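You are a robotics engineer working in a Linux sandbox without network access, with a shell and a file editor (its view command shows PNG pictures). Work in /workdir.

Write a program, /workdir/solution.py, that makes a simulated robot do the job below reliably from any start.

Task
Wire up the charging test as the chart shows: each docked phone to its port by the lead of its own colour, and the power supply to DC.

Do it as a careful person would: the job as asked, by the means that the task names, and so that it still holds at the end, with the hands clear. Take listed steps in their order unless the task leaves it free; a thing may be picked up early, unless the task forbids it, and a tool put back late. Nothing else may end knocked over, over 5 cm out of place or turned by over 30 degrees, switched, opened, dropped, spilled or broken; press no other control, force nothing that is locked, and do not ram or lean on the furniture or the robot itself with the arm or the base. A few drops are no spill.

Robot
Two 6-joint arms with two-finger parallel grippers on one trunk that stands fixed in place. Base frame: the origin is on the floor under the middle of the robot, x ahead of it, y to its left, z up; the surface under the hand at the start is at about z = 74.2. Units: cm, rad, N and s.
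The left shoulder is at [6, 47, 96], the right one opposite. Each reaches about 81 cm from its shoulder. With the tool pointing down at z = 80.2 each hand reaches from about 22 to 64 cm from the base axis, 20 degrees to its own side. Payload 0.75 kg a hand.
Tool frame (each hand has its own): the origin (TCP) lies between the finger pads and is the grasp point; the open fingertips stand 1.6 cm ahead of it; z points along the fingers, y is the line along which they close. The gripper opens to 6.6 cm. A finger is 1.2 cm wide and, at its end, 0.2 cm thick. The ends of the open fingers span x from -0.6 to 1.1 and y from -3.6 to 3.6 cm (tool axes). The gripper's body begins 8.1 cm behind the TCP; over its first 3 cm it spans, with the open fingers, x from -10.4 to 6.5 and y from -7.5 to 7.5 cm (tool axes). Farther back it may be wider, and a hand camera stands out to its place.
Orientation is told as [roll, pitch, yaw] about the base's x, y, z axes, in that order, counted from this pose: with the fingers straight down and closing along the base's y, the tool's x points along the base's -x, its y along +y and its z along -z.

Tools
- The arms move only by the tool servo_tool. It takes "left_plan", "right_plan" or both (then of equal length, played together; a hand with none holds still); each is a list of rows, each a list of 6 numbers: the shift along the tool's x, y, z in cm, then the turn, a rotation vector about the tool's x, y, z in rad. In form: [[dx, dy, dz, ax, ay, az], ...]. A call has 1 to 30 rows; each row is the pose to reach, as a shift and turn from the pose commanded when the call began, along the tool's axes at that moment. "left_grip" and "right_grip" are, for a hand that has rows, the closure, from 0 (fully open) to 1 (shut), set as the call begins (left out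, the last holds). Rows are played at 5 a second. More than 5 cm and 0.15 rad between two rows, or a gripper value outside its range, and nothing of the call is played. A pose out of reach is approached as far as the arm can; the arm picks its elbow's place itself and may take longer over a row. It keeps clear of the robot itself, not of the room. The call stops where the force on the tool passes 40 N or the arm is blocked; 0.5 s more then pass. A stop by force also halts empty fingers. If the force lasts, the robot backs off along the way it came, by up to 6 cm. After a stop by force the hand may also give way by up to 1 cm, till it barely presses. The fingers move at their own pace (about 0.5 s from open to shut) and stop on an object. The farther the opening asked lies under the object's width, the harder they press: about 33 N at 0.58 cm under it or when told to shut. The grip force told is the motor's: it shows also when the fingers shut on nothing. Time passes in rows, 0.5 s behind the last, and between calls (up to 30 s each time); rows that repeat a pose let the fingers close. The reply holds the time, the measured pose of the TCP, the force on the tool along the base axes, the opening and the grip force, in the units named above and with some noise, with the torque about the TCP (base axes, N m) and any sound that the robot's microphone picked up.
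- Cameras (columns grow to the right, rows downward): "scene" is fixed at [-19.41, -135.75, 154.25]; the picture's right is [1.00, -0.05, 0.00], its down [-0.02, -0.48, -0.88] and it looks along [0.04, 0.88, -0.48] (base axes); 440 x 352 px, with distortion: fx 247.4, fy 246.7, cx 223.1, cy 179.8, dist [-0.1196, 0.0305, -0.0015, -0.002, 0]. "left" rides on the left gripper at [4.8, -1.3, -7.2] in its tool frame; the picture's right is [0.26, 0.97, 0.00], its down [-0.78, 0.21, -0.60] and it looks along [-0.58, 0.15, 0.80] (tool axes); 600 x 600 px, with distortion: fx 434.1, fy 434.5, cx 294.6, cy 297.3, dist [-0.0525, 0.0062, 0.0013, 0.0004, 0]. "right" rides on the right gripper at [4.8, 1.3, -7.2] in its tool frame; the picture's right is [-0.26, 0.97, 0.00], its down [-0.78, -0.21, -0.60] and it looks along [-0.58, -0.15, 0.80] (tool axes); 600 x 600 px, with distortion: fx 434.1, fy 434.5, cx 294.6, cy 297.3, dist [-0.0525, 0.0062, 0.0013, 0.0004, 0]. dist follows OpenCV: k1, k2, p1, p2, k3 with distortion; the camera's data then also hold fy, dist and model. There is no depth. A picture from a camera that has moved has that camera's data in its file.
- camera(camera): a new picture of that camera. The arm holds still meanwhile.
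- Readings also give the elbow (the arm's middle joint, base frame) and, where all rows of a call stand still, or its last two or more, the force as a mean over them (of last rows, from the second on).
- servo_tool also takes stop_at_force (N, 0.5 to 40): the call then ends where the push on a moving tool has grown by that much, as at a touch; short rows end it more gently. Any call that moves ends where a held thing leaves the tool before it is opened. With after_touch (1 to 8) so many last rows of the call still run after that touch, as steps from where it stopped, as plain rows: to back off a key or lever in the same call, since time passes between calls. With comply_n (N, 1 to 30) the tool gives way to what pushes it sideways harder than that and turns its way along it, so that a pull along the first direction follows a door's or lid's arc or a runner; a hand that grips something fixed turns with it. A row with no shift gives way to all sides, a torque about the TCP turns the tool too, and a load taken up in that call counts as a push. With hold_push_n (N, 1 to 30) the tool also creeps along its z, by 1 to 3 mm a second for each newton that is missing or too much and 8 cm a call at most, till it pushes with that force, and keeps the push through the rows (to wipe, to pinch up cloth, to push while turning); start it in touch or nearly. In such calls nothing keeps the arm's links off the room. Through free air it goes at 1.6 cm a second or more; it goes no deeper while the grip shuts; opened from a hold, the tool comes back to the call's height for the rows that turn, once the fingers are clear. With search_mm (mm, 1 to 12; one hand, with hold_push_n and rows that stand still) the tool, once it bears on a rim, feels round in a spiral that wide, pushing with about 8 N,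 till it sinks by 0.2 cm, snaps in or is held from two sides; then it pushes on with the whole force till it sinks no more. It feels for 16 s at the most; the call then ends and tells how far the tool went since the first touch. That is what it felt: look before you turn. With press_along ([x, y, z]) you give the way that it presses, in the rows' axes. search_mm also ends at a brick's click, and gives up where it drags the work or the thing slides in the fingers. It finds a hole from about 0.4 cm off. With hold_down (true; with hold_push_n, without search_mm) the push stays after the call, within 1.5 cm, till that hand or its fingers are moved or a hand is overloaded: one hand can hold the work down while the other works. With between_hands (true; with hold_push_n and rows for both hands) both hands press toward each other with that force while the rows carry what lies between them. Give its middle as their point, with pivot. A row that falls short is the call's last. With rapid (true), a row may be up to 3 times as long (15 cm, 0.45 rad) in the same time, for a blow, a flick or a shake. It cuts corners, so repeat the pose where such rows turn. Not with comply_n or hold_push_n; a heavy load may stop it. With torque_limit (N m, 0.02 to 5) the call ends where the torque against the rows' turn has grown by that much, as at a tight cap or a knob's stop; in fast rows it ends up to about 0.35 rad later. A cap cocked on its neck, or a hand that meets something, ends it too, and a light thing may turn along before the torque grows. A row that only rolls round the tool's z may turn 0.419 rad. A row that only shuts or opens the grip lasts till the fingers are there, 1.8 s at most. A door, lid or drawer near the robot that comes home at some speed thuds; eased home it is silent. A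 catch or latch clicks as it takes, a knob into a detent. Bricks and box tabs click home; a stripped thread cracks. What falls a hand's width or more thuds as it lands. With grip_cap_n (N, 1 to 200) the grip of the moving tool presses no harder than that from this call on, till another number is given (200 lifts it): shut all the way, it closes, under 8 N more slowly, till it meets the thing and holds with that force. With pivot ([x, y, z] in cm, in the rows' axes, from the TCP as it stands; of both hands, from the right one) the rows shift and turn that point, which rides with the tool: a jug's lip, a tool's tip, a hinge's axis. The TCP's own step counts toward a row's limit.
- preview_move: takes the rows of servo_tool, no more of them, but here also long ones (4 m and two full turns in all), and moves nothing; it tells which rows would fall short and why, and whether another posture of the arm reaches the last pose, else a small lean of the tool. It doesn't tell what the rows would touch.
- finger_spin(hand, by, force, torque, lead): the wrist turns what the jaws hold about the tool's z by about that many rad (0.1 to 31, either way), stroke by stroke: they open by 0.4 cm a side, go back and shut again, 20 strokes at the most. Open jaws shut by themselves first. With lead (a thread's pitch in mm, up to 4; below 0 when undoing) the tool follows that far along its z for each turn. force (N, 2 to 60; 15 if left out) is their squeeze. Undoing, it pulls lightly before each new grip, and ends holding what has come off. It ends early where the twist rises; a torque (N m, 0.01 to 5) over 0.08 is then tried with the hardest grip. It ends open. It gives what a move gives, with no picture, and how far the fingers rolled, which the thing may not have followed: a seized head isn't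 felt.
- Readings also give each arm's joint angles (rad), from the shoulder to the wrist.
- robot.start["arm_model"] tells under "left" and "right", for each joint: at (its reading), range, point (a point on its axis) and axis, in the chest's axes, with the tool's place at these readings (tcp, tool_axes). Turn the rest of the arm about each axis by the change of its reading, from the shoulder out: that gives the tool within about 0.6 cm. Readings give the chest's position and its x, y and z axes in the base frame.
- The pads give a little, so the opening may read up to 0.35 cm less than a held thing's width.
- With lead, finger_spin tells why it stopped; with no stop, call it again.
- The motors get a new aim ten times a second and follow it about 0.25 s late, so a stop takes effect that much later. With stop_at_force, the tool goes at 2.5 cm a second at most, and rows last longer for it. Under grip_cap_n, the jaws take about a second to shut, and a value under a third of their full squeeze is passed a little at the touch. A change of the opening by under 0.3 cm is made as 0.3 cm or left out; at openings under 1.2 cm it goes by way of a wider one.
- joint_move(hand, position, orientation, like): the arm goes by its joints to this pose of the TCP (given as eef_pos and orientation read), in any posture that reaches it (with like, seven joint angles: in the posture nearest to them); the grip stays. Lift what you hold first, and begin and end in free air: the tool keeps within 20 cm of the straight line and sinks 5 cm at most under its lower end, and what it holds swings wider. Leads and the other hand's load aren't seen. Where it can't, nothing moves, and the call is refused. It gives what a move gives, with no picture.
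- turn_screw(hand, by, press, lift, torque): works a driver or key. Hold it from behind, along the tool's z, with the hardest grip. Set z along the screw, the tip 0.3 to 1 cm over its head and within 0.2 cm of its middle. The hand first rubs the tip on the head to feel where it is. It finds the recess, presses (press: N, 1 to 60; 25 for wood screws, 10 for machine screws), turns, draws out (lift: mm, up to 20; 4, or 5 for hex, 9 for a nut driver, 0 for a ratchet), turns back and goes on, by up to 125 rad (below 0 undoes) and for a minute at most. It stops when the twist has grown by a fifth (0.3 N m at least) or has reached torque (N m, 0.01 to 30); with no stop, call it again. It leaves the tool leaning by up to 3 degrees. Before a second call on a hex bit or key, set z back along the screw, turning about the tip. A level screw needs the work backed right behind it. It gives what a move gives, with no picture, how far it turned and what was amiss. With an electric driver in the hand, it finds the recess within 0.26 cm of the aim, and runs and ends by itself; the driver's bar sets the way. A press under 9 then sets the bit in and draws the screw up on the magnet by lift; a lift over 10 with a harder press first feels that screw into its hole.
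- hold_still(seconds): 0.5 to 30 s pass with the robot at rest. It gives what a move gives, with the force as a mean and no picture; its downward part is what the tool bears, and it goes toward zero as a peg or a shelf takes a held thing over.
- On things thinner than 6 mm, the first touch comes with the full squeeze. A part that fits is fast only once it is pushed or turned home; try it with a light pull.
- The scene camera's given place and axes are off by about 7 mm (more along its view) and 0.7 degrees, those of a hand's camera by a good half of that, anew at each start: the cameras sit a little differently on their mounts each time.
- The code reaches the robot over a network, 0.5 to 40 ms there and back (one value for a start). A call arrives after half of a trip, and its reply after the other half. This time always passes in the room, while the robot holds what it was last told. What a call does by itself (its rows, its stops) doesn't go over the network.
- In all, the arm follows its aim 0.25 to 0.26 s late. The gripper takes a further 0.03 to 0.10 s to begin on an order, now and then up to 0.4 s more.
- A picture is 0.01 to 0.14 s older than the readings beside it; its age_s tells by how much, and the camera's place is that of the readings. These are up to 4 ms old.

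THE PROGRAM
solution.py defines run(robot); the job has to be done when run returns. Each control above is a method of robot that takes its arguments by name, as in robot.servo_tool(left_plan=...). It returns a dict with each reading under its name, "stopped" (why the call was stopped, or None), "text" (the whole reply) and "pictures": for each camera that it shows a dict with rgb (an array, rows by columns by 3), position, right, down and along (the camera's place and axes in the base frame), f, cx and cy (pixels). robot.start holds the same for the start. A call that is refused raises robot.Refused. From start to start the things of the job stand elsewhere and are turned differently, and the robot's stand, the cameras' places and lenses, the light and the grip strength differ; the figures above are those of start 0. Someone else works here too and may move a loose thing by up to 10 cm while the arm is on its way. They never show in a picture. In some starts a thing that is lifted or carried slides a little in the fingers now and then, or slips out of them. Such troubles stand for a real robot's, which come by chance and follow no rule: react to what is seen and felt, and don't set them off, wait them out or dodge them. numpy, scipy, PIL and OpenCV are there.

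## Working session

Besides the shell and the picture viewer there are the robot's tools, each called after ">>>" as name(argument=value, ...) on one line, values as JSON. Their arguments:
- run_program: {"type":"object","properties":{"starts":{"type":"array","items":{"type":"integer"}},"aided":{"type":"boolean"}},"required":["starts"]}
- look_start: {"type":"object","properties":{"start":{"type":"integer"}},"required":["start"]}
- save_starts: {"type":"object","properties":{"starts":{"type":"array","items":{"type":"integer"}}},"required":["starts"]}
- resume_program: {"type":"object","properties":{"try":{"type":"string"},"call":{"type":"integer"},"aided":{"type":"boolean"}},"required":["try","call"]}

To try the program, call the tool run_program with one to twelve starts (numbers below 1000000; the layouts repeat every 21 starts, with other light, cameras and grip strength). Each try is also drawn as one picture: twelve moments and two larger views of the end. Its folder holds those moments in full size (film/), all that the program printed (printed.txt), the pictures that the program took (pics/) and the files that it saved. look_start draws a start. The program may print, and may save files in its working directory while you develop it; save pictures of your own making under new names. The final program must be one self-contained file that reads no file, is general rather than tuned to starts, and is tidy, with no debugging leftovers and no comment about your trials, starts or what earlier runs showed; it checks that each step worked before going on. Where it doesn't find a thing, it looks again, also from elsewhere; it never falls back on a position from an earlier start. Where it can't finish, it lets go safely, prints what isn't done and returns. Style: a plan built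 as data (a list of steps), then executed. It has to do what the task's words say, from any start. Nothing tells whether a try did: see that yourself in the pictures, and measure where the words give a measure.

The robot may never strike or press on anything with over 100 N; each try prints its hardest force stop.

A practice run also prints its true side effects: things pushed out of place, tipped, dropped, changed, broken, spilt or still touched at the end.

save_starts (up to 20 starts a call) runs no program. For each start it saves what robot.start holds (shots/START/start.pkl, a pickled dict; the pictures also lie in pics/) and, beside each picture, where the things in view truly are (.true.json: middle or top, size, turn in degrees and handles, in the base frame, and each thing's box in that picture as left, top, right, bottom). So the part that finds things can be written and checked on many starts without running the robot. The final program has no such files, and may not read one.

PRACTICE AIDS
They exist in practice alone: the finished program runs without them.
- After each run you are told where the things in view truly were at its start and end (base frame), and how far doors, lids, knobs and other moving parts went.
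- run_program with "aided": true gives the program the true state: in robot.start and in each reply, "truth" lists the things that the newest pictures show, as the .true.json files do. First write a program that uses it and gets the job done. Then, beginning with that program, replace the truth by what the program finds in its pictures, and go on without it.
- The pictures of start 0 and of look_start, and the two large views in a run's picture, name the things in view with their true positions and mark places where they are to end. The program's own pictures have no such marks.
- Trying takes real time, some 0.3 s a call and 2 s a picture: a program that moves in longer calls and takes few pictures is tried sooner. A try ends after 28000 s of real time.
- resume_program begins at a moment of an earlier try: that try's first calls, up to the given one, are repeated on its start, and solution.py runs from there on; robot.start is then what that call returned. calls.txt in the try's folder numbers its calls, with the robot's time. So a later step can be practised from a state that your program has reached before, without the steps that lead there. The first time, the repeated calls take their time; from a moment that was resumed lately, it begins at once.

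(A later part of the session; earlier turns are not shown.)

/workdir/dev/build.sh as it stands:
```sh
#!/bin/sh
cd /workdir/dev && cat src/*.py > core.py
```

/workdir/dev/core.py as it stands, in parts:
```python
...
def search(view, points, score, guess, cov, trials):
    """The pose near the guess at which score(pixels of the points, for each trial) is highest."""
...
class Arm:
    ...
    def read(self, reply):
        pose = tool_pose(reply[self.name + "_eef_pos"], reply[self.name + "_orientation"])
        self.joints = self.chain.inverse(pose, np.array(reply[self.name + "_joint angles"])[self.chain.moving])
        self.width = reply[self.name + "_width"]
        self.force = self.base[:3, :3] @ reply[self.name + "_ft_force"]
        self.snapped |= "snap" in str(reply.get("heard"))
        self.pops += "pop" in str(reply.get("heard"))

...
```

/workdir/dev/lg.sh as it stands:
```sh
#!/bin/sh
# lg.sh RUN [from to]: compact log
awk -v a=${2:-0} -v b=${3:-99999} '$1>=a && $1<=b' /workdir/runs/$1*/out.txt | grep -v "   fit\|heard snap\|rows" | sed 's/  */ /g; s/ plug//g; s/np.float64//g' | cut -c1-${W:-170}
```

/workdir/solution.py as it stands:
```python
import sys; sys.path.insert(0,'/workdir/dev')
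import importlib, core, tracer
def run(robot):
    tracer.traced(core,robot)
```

```bash
cd /workdir/dev; sed -n 341,680p src/9_job.py
```

```text
    arm.move(shifted(arm.aimed, 3 * Z), shifted(arm.pose, 8 * Z + 4 * back), pace=1.5)


def lower(arm, goal, height=6):
    """Carries what the hand holds, at this height, to where the tool has this pose just over the mat."""
    arm.travel(shifted(goal, 2 * Z), height, pace=2.5)
    arm.move(shifted(arm.aimed, goal[:3, 3] - arm.pose[:3, 3]), pace=0.7)


def tip_over(bench, grasp, place, way):
    """Sets down a plug that was taken standing on its edge, leaning to this side so that it falls flat."""
    if place is None:
        raise Trouble("it is not squarely in the fingers")
    poses = [shifted(place, roll * Z) @ frame(turn=way * roll * X) for roll in (0.6, 0.4, 0.2)]
    lower(grasp.arm, next((pose for pose in poses if grasp.strain(pose, bench.boxes) < np.inf), place) @ grasp.tool)


def abandon(bench, grasp, start):
    """Lays whatever the hand still holds back where it came from, but clear of the sockets."""
    arm, held = grasp.arm, grasp.arm.width > 0.03
    pose = start @ frame(-1.5 * X) if held else arm.pose @ inv(grasp.tool)
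    place = lying(grasp.plug, (np.clip(pose[0, 3], -22, -8), pose[1, 3]), heading(pose))
    bench.sightings.append(Sighting(grasp.plug, place, CERTAIN))
    try:
        if held:
            if arm.pose[0, 3] > -6:
                arm.nudge(-3 * X)
            lower(arm, place @ grasp.tool, 9)
    finally:
        let_go(arm)


def slacken(bench, grasp, pose):
    """Moves a plug that is held askew back along its lead, which eases the twist on it."""
    back = -3 * pose[:3, 0]
    if grasp.strain(shifted(pose, back), bench.boxes) < np.inf and pose[0, 3] + back[0] > MAT_FRONT:
        grasp.arm.nudge(back + 0.2 * Z)


def take(bench, grasp, sighting):
    """Closes in on a plug by sight and shuts the fingers on it. Returns its pose in the tool's axes."""
    arm, seen = grasp.arm, sighting
    goal, up = grasp.pose_of(seen) @ grasp.tool, Z
    arm.travel(shifted(goal, 4 * Z), 10, opening=grasp.opening)
    if not arm.near(arm.aim):
        raise Trouble("the hand did not get there")
    if grasp.by_body:
        seen, cov = find_again(bench.look(arm), seen)
        goal, up = grasp.suited_to(seen, bench.boxes)
    arm.move(shifted(goal, 2.5 * up), shifted(goal, 1.2 * up), pace=1.5)
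    if grasp.by_body:
        seen, _ = find_again(bench.look(arm), seen, cov)
        goal, up = grasp.suited_to(seen, bench.boxes)
    arm.correct(shifted(goal, np.clip((arm.pose - goal)[2, 3], 0.8, 1.1) * up))
    arm.settle(goal)
    arm.grip(0)
    least, most = (0.55, 2 * grasp.half + 0.6) if grasp.by_body else (0.02, 0.7)
    if not least < arm.width < most:
        raise Trouble("the fingers did not close on it")
    return inv(arm.pose) @ seen.pose


def tow(arm, way, tilt=0.0):
    """Pulls what the hand holds this far, bit by bit and without bearing down; eases off if it does not follow."""
    for _ in range(4):
        if arm.force[2] > 0:
            arm.nudge(min(0.2 + 0.05 * arm.force[2], 0.8) * Z)
    start, aimed = arm.pose, arm.aimed
    for part in np.linspace(0, 1, int(np.linalg.norm(way) / 1.8) + 2)[1:]:
        arm.move(shifted(aimed, part * way) @ frame(turn=-part * tilt * Y), pace=1, rest=0)
        if (shifted(start, part * way) - arm.pose)[:3, 3] @ unit(way) > 2 or -arm.force @ unit(way) > 12.5:
            arm.glide(arm.joints)
            raise Trouble("it is held fast")


def unplug(arm, point):
    """Pulls the plug at this point straight out of its socket, harder and harder."""
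    posture, start = arm.joints, arm.pose
    for force in PUSHES:
        arm.press(posture, -force, point, 2)
        if (start - arm.pose)[0, 3] > 1.1:
            arm.move(shifted(start, -3.5 * X), pace=1)
            return
    arm.glide(arm.joints)
    raise Trouble("it does not come out")


def pick_up(bench, grasp, sighting):
    """Takes a plug, draws it out of whatever it is in or under, and lifts it. Returns its pose in the tool's axes."""
    arm = bench.use(grasp.arm)
    try:
        held = take(bench, grasp, sighting)
        if grasp.by_body and arm.width > 2 * grasp.half + 0.03:
            slacken(bench, grasp, sighting.level)
            raise Trouble("it did not lie flat")
        if sighting.in_socket:
            unplug(arm, sighting.place + 1.5 * X)
        elif grasp.drag:
            tow(arm, (grasp.drawn(sighting.level) - sighting.level)[:3, 3] + 0.2 * Z)
        arm.move(shifted(arm.aimed, (4.9 + 0.6 * max(-grasp.spot[0, 3], 0)) * Z), pace=1.3)
    except Trouble:
        if sighting.score <= SURE and arm.width < 0.55:
            bench.forget(sighting)
        let_go(arm)
        raise
    bench.forget(sighting)
    return held


@contextmanager
def carrying(bench, grasp, sighting):
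    """Picks a plug up and lets go of it afterwards; after any trouble, back where it came from."""
    held = pick_up(bench, grasp, sighting)
    try:
        yield held
    except Trouble:
        abandon(bench, grasp, grasp.drawn(sighting.level))
        raise
    let_go(grasp.arm)


# -------------------------------------------------------------------- the job

MOST_GOES, MOST_FAILURES, MOST_DRAWS, ROUNDS = 10, 4, 2, 3
REARED = 75 * DEG  # the hand reaches highest with its fingers pointing ahead


@dataclass(eq=False)
class Link:
    """A plug and the socket it belongs in; of a lead's two like ends, it is the one to this side."""
    plug: Plug
    name: str
    socket: np.ndarray
    side: int = 1
    drawn_out: int = 0
    on_edge_at: list = field(default_factory=list)

    def __str__(self):
        return f"{self.plug} into {self.name}"

    @property
    def seat(self):
        return self.socket @ frame(-self.plug.kind.half[0] * X)

    def done_by(self, sighting):
        return sighting.score > SURE and np.linalg.norm(sighting.place - self.seat[:3, 3]) < 0.25

    def begun_by(self, sighting):
        tip = (inv(self.socket) @ sighting.pose @ self.plug.nose)[:3, 3]
        return sighting.score > SURE and tip[0] > -0.2 and np.abs(tip[1:]).max() < 0.5


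def harm(bench, first, later):
    """How likely the first link's lead is to fall across the later link's plug, to twist it or to drag it away."""
    moved, waiting = bench.recall(first), bench.recall(later)
    if first is later or moved is None or waiting is None:
        return 0.0
    parts = np.linspace(0, 1, 30)
    start, end = first.socket[:2, 3] - (3, 0), apply(moved.level, -11 * X)[:2]
    misses = np.linalg.norm(start + parts[:, None] * (end - start) - waiting.place[:2], axis=1)
    cover = np.max(np.exp(-0.5 * (misses / (2.5 + 1.5 * parts)) ** 2) * np.interp(parts, [0, 0.4], [3, 1]))
    if first.plug.colour != later.plug.colour:
        return cover
    stop = handover(bench.arms, waiting, later.seat)
    loops = (moved.place[1] - waiting.place[1]) * (first.socket[1, 3] - later.socket[1, 3]) < 0
    span = 0 if stop is None else max(np.linalg.norm(stop - first.socket[:3, 3]) - 15, 0)
    twist_risk = (3 if loops else 1) * (0.8 * (stop is not None) + 0.0045 * span ** 2)
    return cover + twist_risk + 0.04 * max(np.linalg.norm(waiting.place - first.socket[:3, 3]) - 25, 0)


def tidiest(bench, links):
    """The links in the order in which the fewest loose plugs get buried."""
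    harms = np.array([[harm(bench, first, later) for later in links] for first in links])
    orders = np.array(list(itertools.permutations(range(len(links)))))
    first, later = np.triu_indices(len(links), 1)
    hands = np.array([bench.nearest_arm(link.socket[:3, 3]).side for link in links])
    costs = harms[orders[:, first], orders[:, later]].sum(1) + 0.005 * np.abs(np.diff(hands[orders])).sum(1)
    return [links[index] for index in orders[np.argmin(costs)]]


def wiring(phones, chart):
    """The links to make: both ends of the phones' leads, and both ends of the supply's."""
    def port(plug, name):
        return Link(plug, f"port {name}", frame((CHARGER[0][0], PORTS[name], PORT_Z)))

    leads = []
    for colour, name in chart.items():
        slim, wide = PLUGS[colour]
        leads += [Link(slim, f"the {colour} phone", frame((0, phones[colour], DOCK_SOCKET_Z))), port(wide, name)]
    plug, = PLUGS["black"]
    return leads, [port(plug, "DC"), Link(plug, "the supply", frame((SUPPLY[0][0], OUTLET, OUTLET_Z)), side=-1)]


def choose(bench, arms, link, failed=(), detour=2.0):
    """Where the link's plug is, a view of it, how to take it, and whether it can then be plugged in at once."""
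    sighting, view = (bench.ajar.pop(link), None) if link in bench.ajar else bench.locate(link)
    around = view and bench.surroundings(sighting, view)
    choice = choose_grasp(arms, sighting, link.seat, bench.boxes, around, failed, detour)
    if choice is None:
        raise Hopeless("no hand can get at it")
    return (sighting, view, *choice)


def handle(bench, link, sighting, view, grasp, place, go=0):
    """Takes a plug and lays it at this place; with no place, plugs it in unless it was standing on its edge."""
    arm = grasp.arm
    with carrying(bench, grasp, sighting) as held:
        if grasp.by_body and not link.plug.fills(arm.width):
            link.on_edge_at.append(sighting.place)
            place = bench.clear_place(grasp, link, sighting, view) if place is None and view else place
            tip_over(bench, grasp, place, (-1) ** go)
        elif place is None:
            Hold(bench, grasp, held).plug_in(link, sighting)
        else:
            lower(arm, place @ grasp.tool)
    if place is None:
        bench.inspect(link, arm)
    else:
        bench.sightings.append(Sighting(link.plug, place, CERTAIN))


def lay_aside(bench, link):
    """Lays a plug of the supply's lead where the phones' leads will not come down on it."""
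    leftmost = OUTLET + 2 + 3.5 * link.side
    sighting, view, grasp, _ = choose(bench, [bench.nearest_arm((-14, leftmost, 0))], link, detour=0)
    handle(bench, link, sighting, view, grasp, bench.clear_place(grasp, link, sighting, leftmost=leftmost))


def hoisting_pose(bench, arm, link, mate):
    """Where to hold a lead up by its mate, so that the link's plug hangs near its socket but off the other leads."""
    poses = [tool_pose((-9, y, LEAD + 4), (0, -REARED, 0)) for y in range(-34, 35) if abs(y - mate.seat[1, 3]) > 8]

    def cost(pose):
        crowd = sum(abs((pose - other.socket)[1, 3]) < 8 for other in bench.home)
        return arm.strain(pose, 2) + 0.05 * abs((pose - link.socket)[1, 3]) + 0.4 * crowd

    return min(poses, key=cost)


def draw_out(bench, link, mate):
    """Frees a plug that is lost or tangled: unplugs its lead's other end, lifts the lead clear, and lays it out."""
    bench.forget(*bench.known(link.plug, FAINT))
    link.drawn_out += 1
    link.on_edge_at.clear()
    bench.home.remove(mate)
    bench.ajar[mate] = Sighting(mate.plug, mate.seat, CERTAIN, in_socket=True)
    try:
        sighting, _, grasp, _ = choose(bench, bench.arms, mate, detour=np.inf)
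        arm, top = grasp.arm, hoisting_pose(bench, grasp.arm, link, mate)
        with carrying(bench, grasp, sighting) as held:
            tow(arm, (top - arm.pose)[:3, 3], REARED - grasp.tilt)
            arm.move(frame((-22, top[1, 3], 26)) @ grasp.tool, pace=1.5)
            Hold(bench, grasp, held).plug_in(mate, sighting)
    except Trouble as trouble:
        print(f"drawing out the {link.plug}: {trouble}")
    bench.inspect(mate)


def work_at(bench, link):
    """Has goes at a link until its plug is seen to be home, or too many in a row have failed."""
    failed = []
    for go in range(MOST_GOES):
        if link in bench.home or len(failed) == MOST_FAILURES:
            return
        grasp = None
        try:
            sighting, view, grasp, direct = choose(bench, bench.arms, link, failed, 2 + 0.5 * go)
            place = None if direct else bench.clear_place(grasp, link, sighting)
            handle(bench, link, sighting, view, grasp, place, go)
            failed.clear()
        except Trouble as trouble:
            print(f"{link}: {trouble}")
            if isinstance(trouble, Hopeless):
                return
            failed += [grasp] if grasp else []


def connect(bench, link):
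    """Makes a link; if its plug cannot be had as it lies, by way of the lead's other end."""
    work_at(bench, link)
    mate = next((other for other in bench.home if other.plug.colour == link.plug.colour), None)
    if mate and link not in bench.home and link.drawn_out < MOST_DRAWS:
        draw_out(bench, link, mate)
        work_at(bench, mate)
        work_at(bench, link)


def review(bench, links):
    """Looks over these links, and makes good what is amiss."""
    bench.look_over(links)
    for _ in range(ROUNDS):
        if any(link not in bench.home for link in links):
            for link in links:
                connect(bench, link)
            bench.look_over(links)


def stand_clear(_, arm):
    arm.park()


def make_plan(bench, leads, power):
    """The steps, each an action and what it acts on: first the phones are wired up, then the supply."""
    leads = tidiest(bench, leads)
    in_the_way = sum(harm(bench, link, power[0]) for link in leads) > 1.5
    return ([(lay_aside, link) for link in reversed(power) if in_the_way and bench.recall(link).place[1] > OUTLET + 4]
            + [(connect, link) for link in leads] + [(review, leads)]
            + [(connect, link) for link in power] + [(review, leads + power)])


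def execute(bench, plan):
    """Does the steps in their order, each once more if it is stopped."""
    for action, subject in plan:
        for _ in range(2):
            try:
                action(bench, subject)
                break
            except Trouble as trouble:
                print(f"{action.__name__}: {trouble}")


def run(robot):
    bench = Bench(robot)
    leads, power, plan = [], [], []
    try:
        leads, power = wiring(bench.survey(), bench.read_chart())
        plan = make_plan(bench, leads, power)
    except Trouble as trouble:
        print("Not done: any of the wiring, as", trouble)
    execute(bench, plan + [(stand_clear, arm) for arm in bench.arms])
    for link in leads + power:
        if link not in bench.home:
            print("Not done:", link)
```

```bash
cd /workdir/dev; W=200 sh lg.sh 053_start142 520 670 | head -90
```

```text
 522 push True 4:0.15,-0.01,0.04 8:0.28,-0.03,0.04 12:0.50,-0.04,0.04 15:0.78,-0.06,0.05 15:0.77,-0.05,0.04
 526 seat blue wide [-0.14 -0.05 0.04] 0.73
 529 seat red slim [-0.02 0.02 0. ] 0.76
 529 seat green slim [-0.02 -0.13 0.02] 0.75
 529 SEAT? yellow wide [-0.5 -0. -0. ] 0.0
 531 seat yellow wide [-0.05 0. 0.03] 0.75
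 531 seat red wide [-0.04 0.01 -0. ] 0.75
 531 seat blue wide [-0.13 -0.04 0.03] 0.75
 531 SEAT? green wide [-0.5 -0. -0. ] 0.0
 534 seat green wide [-0.05 -0.03 0.01] 0.74
 534 seat yellow slim [ 0.02 0.03 -0. ] 0.76
 534 SEAT? blue slim [-0.5 0. 0. ] 0.0
 536 seat blue slim [0.02 0.11 0. ] 0.76
 536 == STEP black round into port DC
 538 seen black round -15.9 -27.8 -24 (0.88) black round -15.9 -34.7 -31 (0.74) black round 1.2 -28.6 177 (0.35)
 538 pick right tilt 30 spot [0.6 0. ] gap 0.7 drag 0.0 [-15.86 -27.78 0.48 -0.25 0.21 -23.96]
 546 gripped 1.09 [ 0.03 -0.03 -0.02 -0.98 0.88 -0.34]
 561 approach True [ 0.03 0.03 -0.02] slack 7.4
 574 STOP stopped in row 3 (right hand): the force on the tool passed its limit at 40 N (the readings are from
 575 push False 4:0.14,-0.00,0.00 8:0.29,-0.01,-0.01 12:0.44,0.00,0.01 15:0.58,-0.00,-0.01 15:0.63,-0.00,-0.01 17:0.65,0.03,-0.02 19:0.69,0.03,-0.02 21:0.75,0.02,-0.01 21:0.76,0.02,-0.01 23+2:0.80,0.0
 590 approach True [-0.05 0.06 0.06] slack 9.0
 596 push False 4:-0.00,0.00,0.02 8:0.13,0.02,-0.05 12:0.15,0.02,-0.06 15:0.18,0.02,-0.06 17:0.18,0.02,-0.06 17:0.17,0.03,-0.06
 610 approach True [-0.12 0.02 -0.03] slack 9.1
 616 push False 4:-0.01,0.01,-0.05 8:0.13,0.02,-0.07 12:0.16,0.03,-0.07 15:0.15,0.02,-0.07 17:0.16,0.02,-0.07 17:0.15,0.03,-0.07
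 630 approach True [-0.03 0.03 -0.03] slack 9.1
 636 push False 4:0.06,0.01,-0.05 8:0.11,0.01,-0.05 12:0.14,0.02,-0.04 15:0.15,0.02,-0.04 17:0.16,0.03,-0.03 17:0.15,0.04,-0.04
 651 approach True [-0.02 0.02 -0.02] slack 9.1
 657 push False 4:0.05,0.00,-0.02 8:0.11,0.02,-0.03 12:0.12,0.02,-0.02 15:0.13,0.03,-0.02 17:0.17,0.03,-0.02 17:0.16,0.04,-0.02
 660 ABANDON 1.09
 660 lower [-17.41 -27.09 1.9 ] [ 0. -30. -23.96] 1.09
 664 !! black round into port DC: it does not go in
 666 seen black round -17.0 -26.9 -27 (0.93) black round -15.9 -34.2 -36 (0.74) black round 1.6 -28.7 179 (0.38) black round 3.3 -39.9 -3 (0.31)
 666 pick right tilt 30 spot [0.9 0. ] gap 0.7 drag 0.0 [-17.03 -26.95 0.5 0.73 0.28 -27.49]
```

```bash
cd /workdir/dev; cat show.py; cat st.py; ls ../runs/053_start142/ | head -20; ls ../runs/053_start142/pics | sed -n 1,400p | awk -F_ '$1>=530 && $1<=680' | grep png | tr '\n' ' '
```

```text
"""show.py RUN cols size i j k...  : hand pictures with fits; 'a-b' for ranges; CROP=x0,y0,x1,y1"""
from dbg import *
import os
def recs(run):
    log,st,pic=load(run); R=pickle.load(open(f'/workdir/runs/{run}/rec.pkl','rb'))
    R=[r for r in R if (r['i'],r['hand']) in pic.has]
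    def view(r):
        v=View(pic(r['i'],r['hand'])); v.camera=r['camera']; mask_fingers(v,inv(r['mount']),r['width'],6); return v
    return log,st,R,view
if __name__=='__main__':
    run=glob.glob('/workdir/runs/'+sys.argv[1]+'*')[0].split('/')[-1]; log,st,R,view=recs(run); cols,size=map(int,sys.argv[2:4]); want=[]
    for a in sys.argv[4:]:
        lo,hi=map(int,(a.split('-')*2)[:2]); want+=[r for r in R if lo<=r['i']<=hi]
    ims=[]
    for r in want:
        v=view(r); im=bgr(v)
        if not os.environ.get('RAW'):
          for c,k,g,p,sup in r['fits']:
            v.clear[:]=1; draw(v,Plug(c,k),p,im,col=(255,0,255))
        if os.environ.get('CROP'): x0,y0,x1,y1=map(int,os.environ['CROP'].split(',')); im=im[y0:y1,x0:x1]
        im=cv2.resize(im,(size,size*im.shape[0]//im.shape[1]),interpolation=cv2.INTER_AREA if size<im.shape[1] else cv2.INTER_CUBIC)
        ims.append(label(im,f"{r['i']} {r['hand'][0]} "+' '.join('%.2f'%f[4] for f in r['fits'])))
    cv2.imwrite('/workdir/dev/z.png',mont(ims,cols)); print([r['i'] for r in want])
"""st.py cols size RUN a-b ... RUN a-b: pictures of several runs in one sheet"""
from show import *
cols,size=map(int,sys.argv[1:3]); ims=[]
for a in sys.argv[3:]:
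    if '_' in a: log,st,R,view=recs(a); continue
    lo,hi=map(int,(a.split('-')*2)[:2])
    for r in R:
        if lo<=r['i']<=hi: ims.append(label(cv2.resize(bgr(view(r)),(size,size),interpolation=cv2.INTER_AREA),f"{r['i']} {r['hand'][0]}"))
cv2.imwrite('/workdir/dev/z.png',mont(ims,cols)); print(len(ims))
calls.txt
film
film.png
log.pkl
out.txt
pics
printed.txt
rec.pkl
solution.py
538_right.png 540_right.png 542_right.png 544_right.png 546_right.png 551_right.png 553_right.png 556_right.png 575_right.png 578_left.png 580_left.png 584_right.png 586_right.png 588_right.png 590_right.png 592_right.png 597_right.png 599_right.png 602_right.png 630_right.png 633_right.png 650_right.png 653_right.png 671_right.png 674_right.png 
```

```bash
cd /workdir/dev; grep -n "^ *5[4-9][0-9] \|^ *6[0-9][0-9] \|^ *7[0-2][0-9] " ../runs/053_start142/out.txt | sed 's/  */ /g; s/np.float64//g' | grep -v rows | cut -c1-420 | head -70; CROP=100,100,500,500 python3 show.py 053_start142 4 350 546-625
```

```text
230: 540 fit black round plug wide 0.75 moved [ 0.04 -0.09 -0. 0.42 0.33 -0.62] 
231: 542 fit black round plug wide 0.72 moved [-0. 0.02 0.05 -0.58 -0.14 -0.01] 
232: 546 gripped 1.09 [ 0.03 -0.03 -0.02 -0.98 0.88 -0.34]
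233: 547 fit black round plug 0.75 moved [-0.11 -0.01 0.08 0.86 -0.14 0.12] 
234: 549 fit black round plug 0.71 moved [ 0. 0.01 -0.05 -0.4 0.84 0.16] 
235: 552 fit black round plug 0.71 moved [ 0.02 -0. -0.02 -0.99 0.31 -0.06] 
236: 561 approach True [ 0.03 0.03 -0.02] slack 7.4
237: 574 STOP stopped in row 3 (right hand): the force on the tool passed its limit at 40 N (the readings are from
238: 575 push False 4:0.14,-0.00,0.00 8:0.29,-0.01,-0.01 12:0.44,0.00,0.01 15:0.58,-0.00,-0.01 15:0.63,-0.00,-0.01 17:0.65,0.03,-0.02 19:0.69,0.03,-0.02 21:0.75,0.02,-0.01 21:0.76,0.02,-0.01 23+2:0.80,0.03,-0.03 25+4:0.85,0.04,-0.03 27+5:0.85,0.03,-0.03 30+8:0.80,0.06,-0.02 30+8:0.80,0.05,-0.04
239: 579 fit black round plug 0.52 moved [ 0.01 0. 0.01 0.1 -0.64 0.29] 
240: 579 fit black round plug wide 0.7 moved [-0.2 0.04 -0.18 -0.24 12.19 0.32] 
241: 582 fit black round plug 0.35 moved [ 0.05 0.02 -0.02 0.48 -0.04 0.45] norig
242: 582 fit black round plug wide 0.49 moved [ 0.06 0. 0.21 0.77 -10.89 0.12] norig
243: 590 approach True [-0.05 0.06 0.06] slack 9.0
244: 596 push False 4:-0.00,0.00,0.02 8:0.13,0.02,-0.05 12:0.15,0.02,-0.06 15:0.18,0.02,-0.06 17:0.18,0.02,-0.06 17:0.17,0.03,-0.06
245: 599 fit black round plug 0.38 moved [-0.01 0.06 -0.09 0.63 1.58 1.05] 
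246: 599 fit black round plug wide 0.59 moved [-0.27 0.13 -0.18 3.11 8.92 1.99] 
247: 602 fit black round plug 0.48 moved [ 0.01 0.04 -0.19 0.69 5.29 0.86] norig
248: 602 fit black round plug wide 0.36 moved [-0.19 -0.06 0.37 4.34 -0.83 -1.14] norig
249: 610 approach True [-0.12 0.02 -0.03] slack 9.1
250: 616 push False 4:-0.01,0.01,-0.05 8:0.13,0.02,-0.07 12:0.16,0.03,-0.07 15:0.15,0.02,-0.07 17:0.16,0.02,-0.07 17:0.15,0.03,-0.07
251: 619 fit black round plug 0.33 moved [ 0.02 0.07 -0.11 0.73 1.48 1.36] 
252: 619 fit black round plug wide 0.49 moved [-0.05 0.05 0.1 0.29 -7.09 0.82] 
253: 622 fit black round plug 0.58 moved [-0.15 0.07 -0.2 1.36 7.37 0.86] norig
254: 622 fit black round plug wide 0.38 moved [-0.17 -0.25 0.5 5.76 -4.53 -3.82] norig
255: 630 approach True [-0.03 0.03 -0.03] slack 9.1
256: 636 push False 4:0.06,0.01,-0.05 8:0.11,0.01,-0.05 12:0.14,0.02,-0.04 15:0.15,0.02,-0.04 17:0.16,0.03,-0.03 17:0.15,0.04,-0.04
257: 639 fit black round plug 0.37 moved [-0.02 0.07 -0.11 0.69 2.03 1.33] 
258: 639 fit black round plug wide 0.6 moved [-0.28 0.16 -0.19 3.3 8.73 2.54] 
259: 642 fit black round plug 0.55 moved [-0.17 0.07 -0.21 1.77 8.3 0.69] 
260: 642 fit black round plug wide 0.43 moved [-0.08 -0.21 0.54 7.82 -5.26 -2.65] 
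261: 651 approach True [-0.02 0.02 -0.02] slack 9.1
262: 657 push False 4:0.05,0.00,-0.02 8:0.11,0.02,-0.03 12:0.12,0.02,-0.02 15:0.13,0.03,-0.02 17:0.17,0.03,-0.02 17:0.16,0.04,-0.02
263: 660 ABANDON 1.09
264: 660 lower [-17.41 -27.09 1.9 ] [ 0. -30. -23.96] 1.09
265: 664 !! black round plug into port DC: it does not go in
266: 666 seen black round -17.0 -26.9 -27 (0.93) black round -15.9 -34.2 -36 (0.74) black round 1.6 -28.7 179 (0.38) black round 3.3 -39.9 -3 (0.31)
267: 666 pick right tilt 30 spot [0.9 0. ] gap 0.7 drag 0.0 [-17.03 -26.95 0.5 0.73 0.28 -27.49]
268: 668 fit black round plug wide 0.75 moved [ 0.01 -0.11 -0.01 -0.23 0.51 -0.88] 
269: 670 fit black round plug wide 0.73 moved [ 0.03 -0. 0.03 -1.43 0.08 -0.12] 
270: 674 gripped 1.09 [ 0.03 0.12 0.02 -0.85 1.06 0.29]
271: 675 fit black round plug 0.74 moved [-0.13 -0.04 0.06 1.07 -0.37 -0.54] 
272: 677 fit black round plug 0.71 moved [-0. -0.03 -0.04 0.23 0.83 -0.5 ] 
273: 680 fit black round plug 0.71 moved [ 0.04 -0.01 -0.03 -0.81 0.14 -0.01] 
274: 688 approach True [-0. -0.01 -0.02] slack 7.3
275: 694 heard snap
276: 695 push True 4:0.10,-0.06,-0.02 8:0.33,-0.07,-0.03 12:0.45,-0.05,-0.03 15:0.58,-0.07,-0.02 15:0.77,-0.06,0.00 15:0.91,-0.06,0.00 15:0.91,-0.04,-0.03
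277: 699 seat black round plug [-0.01 -0.07 0. ] 0.72
278: 699 == STEP black round plug into the supply
279: 701 seen black round -15.7 -33.8 -69 (0.82) black round 1.6 -38.3 176 (0.39) black round 3.8 -40.3 179 (0.37)
280: 701 pick right tilt 30 spot [0.6 0. ] gap 0.35 drag 0.0 [-15.68 -33.83 0.57 -3.74 0.6 -69.3 ]
281: 703 fit black round plug wide 0.74 moved [ 0.03 -0.02 -0.03 2.91 1.48 -0.28] norig
282: 705 fit black round plug wide 0.72 moved [ 0.03 -0.03 0.02 -0.97 -0.1 -0.02] norig
283: 709 gripped 1.09 [ 0.07 -0.05 0.04 -2.19 1.62 0.25]
284: 710 fit black round plug 0.75 moved [-0.1 -0. 0.08 0.46 -0.99 0.13] norig
285: 712 fit black round plug 0.76 moved [ 0.01 -0.02 -0. -0.26 -0.01 -0.42] 
286: 715 fit black round plug 0.76 moved [ 0.02 -0. -0.01 -0.39 0.07 -0.01] 
287: 724 approach True [ 0.13 -0.01 0.05] slack 21.8
[547, 549, 552, 579, 582, 599, 602, 619, 622]
```

View /workdir/dev/z.png

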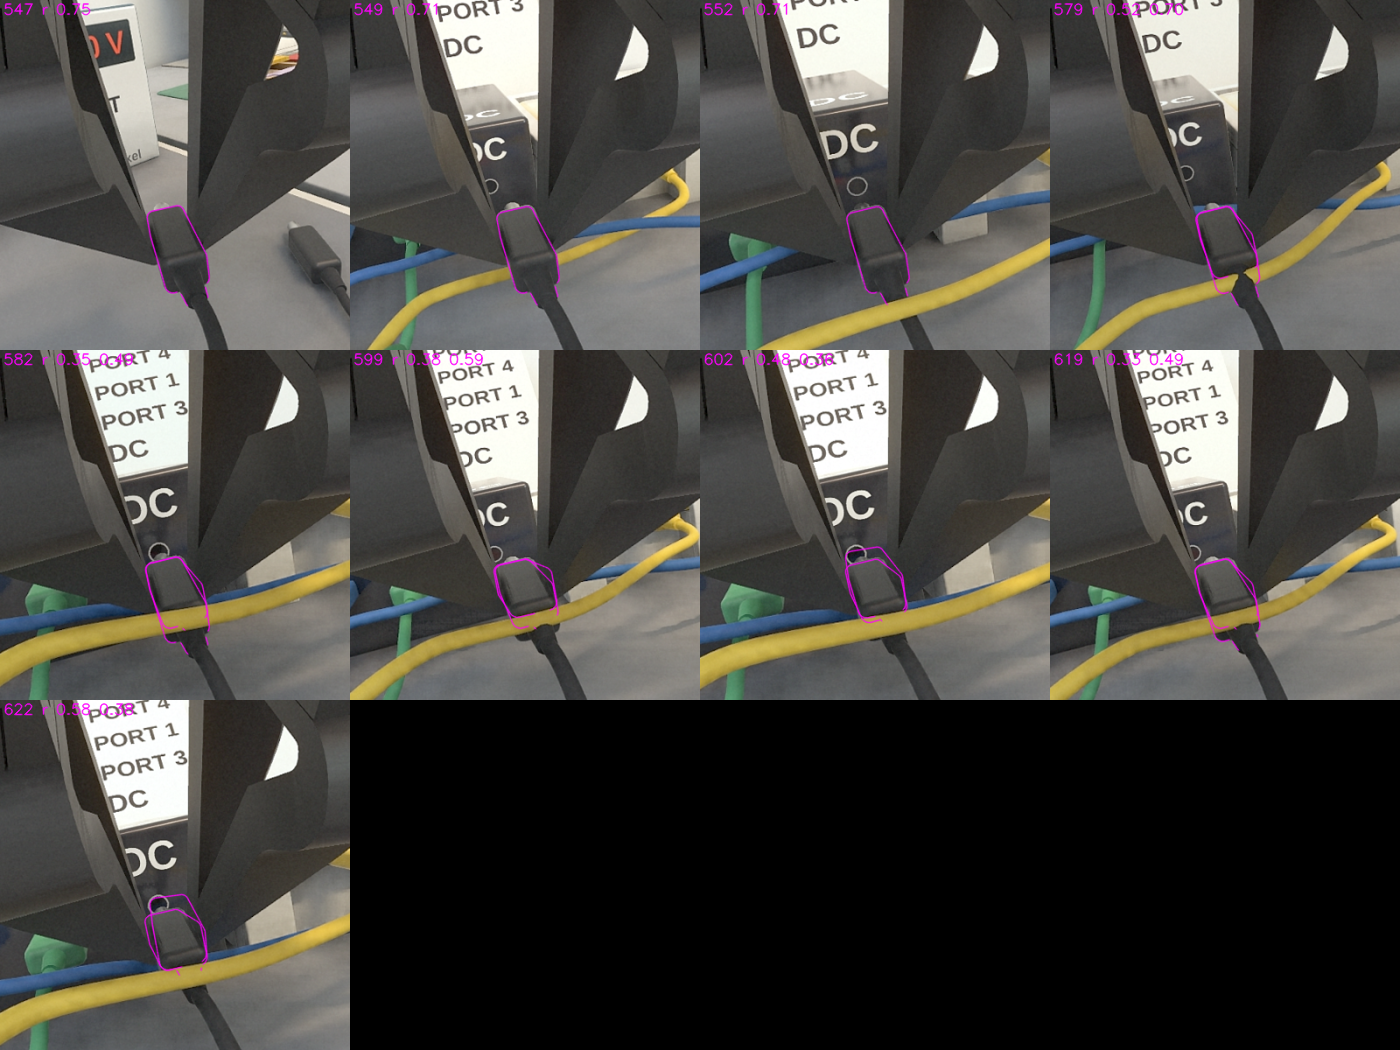

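```bash
cd /workdir/dev; sh build.sh; cat > unused.py <<'EOF'
import ast,re,sys,collections
src=open('/workdir/dev/core.py').read(); t=ast.parse(src)
loads=collections.Counter()
for n in ast.walk(t):
    if isinstance(n,ast.Name) and isinstance(n.ctx,ast.Load): loads[n.id]+=1
    if isinstance(n,ast.Attribute) and isinstance(n.ctx,ast.Load): loads[n.attr]+=1
for n in ast.walk(t):
    if isinstance(n,(ast.FunctionDef,ast.ClassDef)) and not loads[n.name] and not n.name.startswith('__'): print('def',n.name)
    if isinstance(n,ast.Attribute) and isinstance(n.ctx,ast.Store) and not loads[n.attr]: print('attr',n.attr)
    if isinstance(n,(ast.Import,ast.ImportFrom)):
        for a in n.names:
            if not loads[a.asname or a.name]: print('import',a.name)
    if isinstance(n,ast.FunctionDef):
        st={m.id for m in ast.walk(n) if isinstance(m,ast.Name) and isinstance(m.ctx,ast.Store)}|{a.arg for a in n.args.args}
        ld={m.id for m in ast.walk(n) if isinstance(m,ast.Name) and isinstance(m.ctx,ast.Load)}
        for x in st-ld-{'_','self'}: print('local',n.name,x)
for n in t.body:
    if isinstance(n,ast.Assign):
        for m in ast.walk(n):
            if isinstance(m,ast.Name) and isinstance(m.ctx,ast.Store) and not loads[m.id]: print('global',m.id)
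print([l for l in src.split('\n') if re.search(r'\bopen\(|imread|imwrite|pickle|truth|TODO|debug',l)])
EOF
python3 unused.py; awk 'length>120' core.py; grep -n "print(" core.py; cp -r src src_053; cp core.py ../solution.py; python3 -c "import ast;ast.parse(open('/workdir/solution.py').read())"; wc ../solution.py
```

```text
[]
2050:        print(f"drawing out the {link.plug}: {trouble}")
2067:            print(f"{link}: {trouble}")
2114:                print(f"{action.__name__}: {trouble}")
2124:        print("Not done: any of the wiring, as", trouble)
2128:            print("Not done:", link)
  2128  12759 101997 ../solution.py
```

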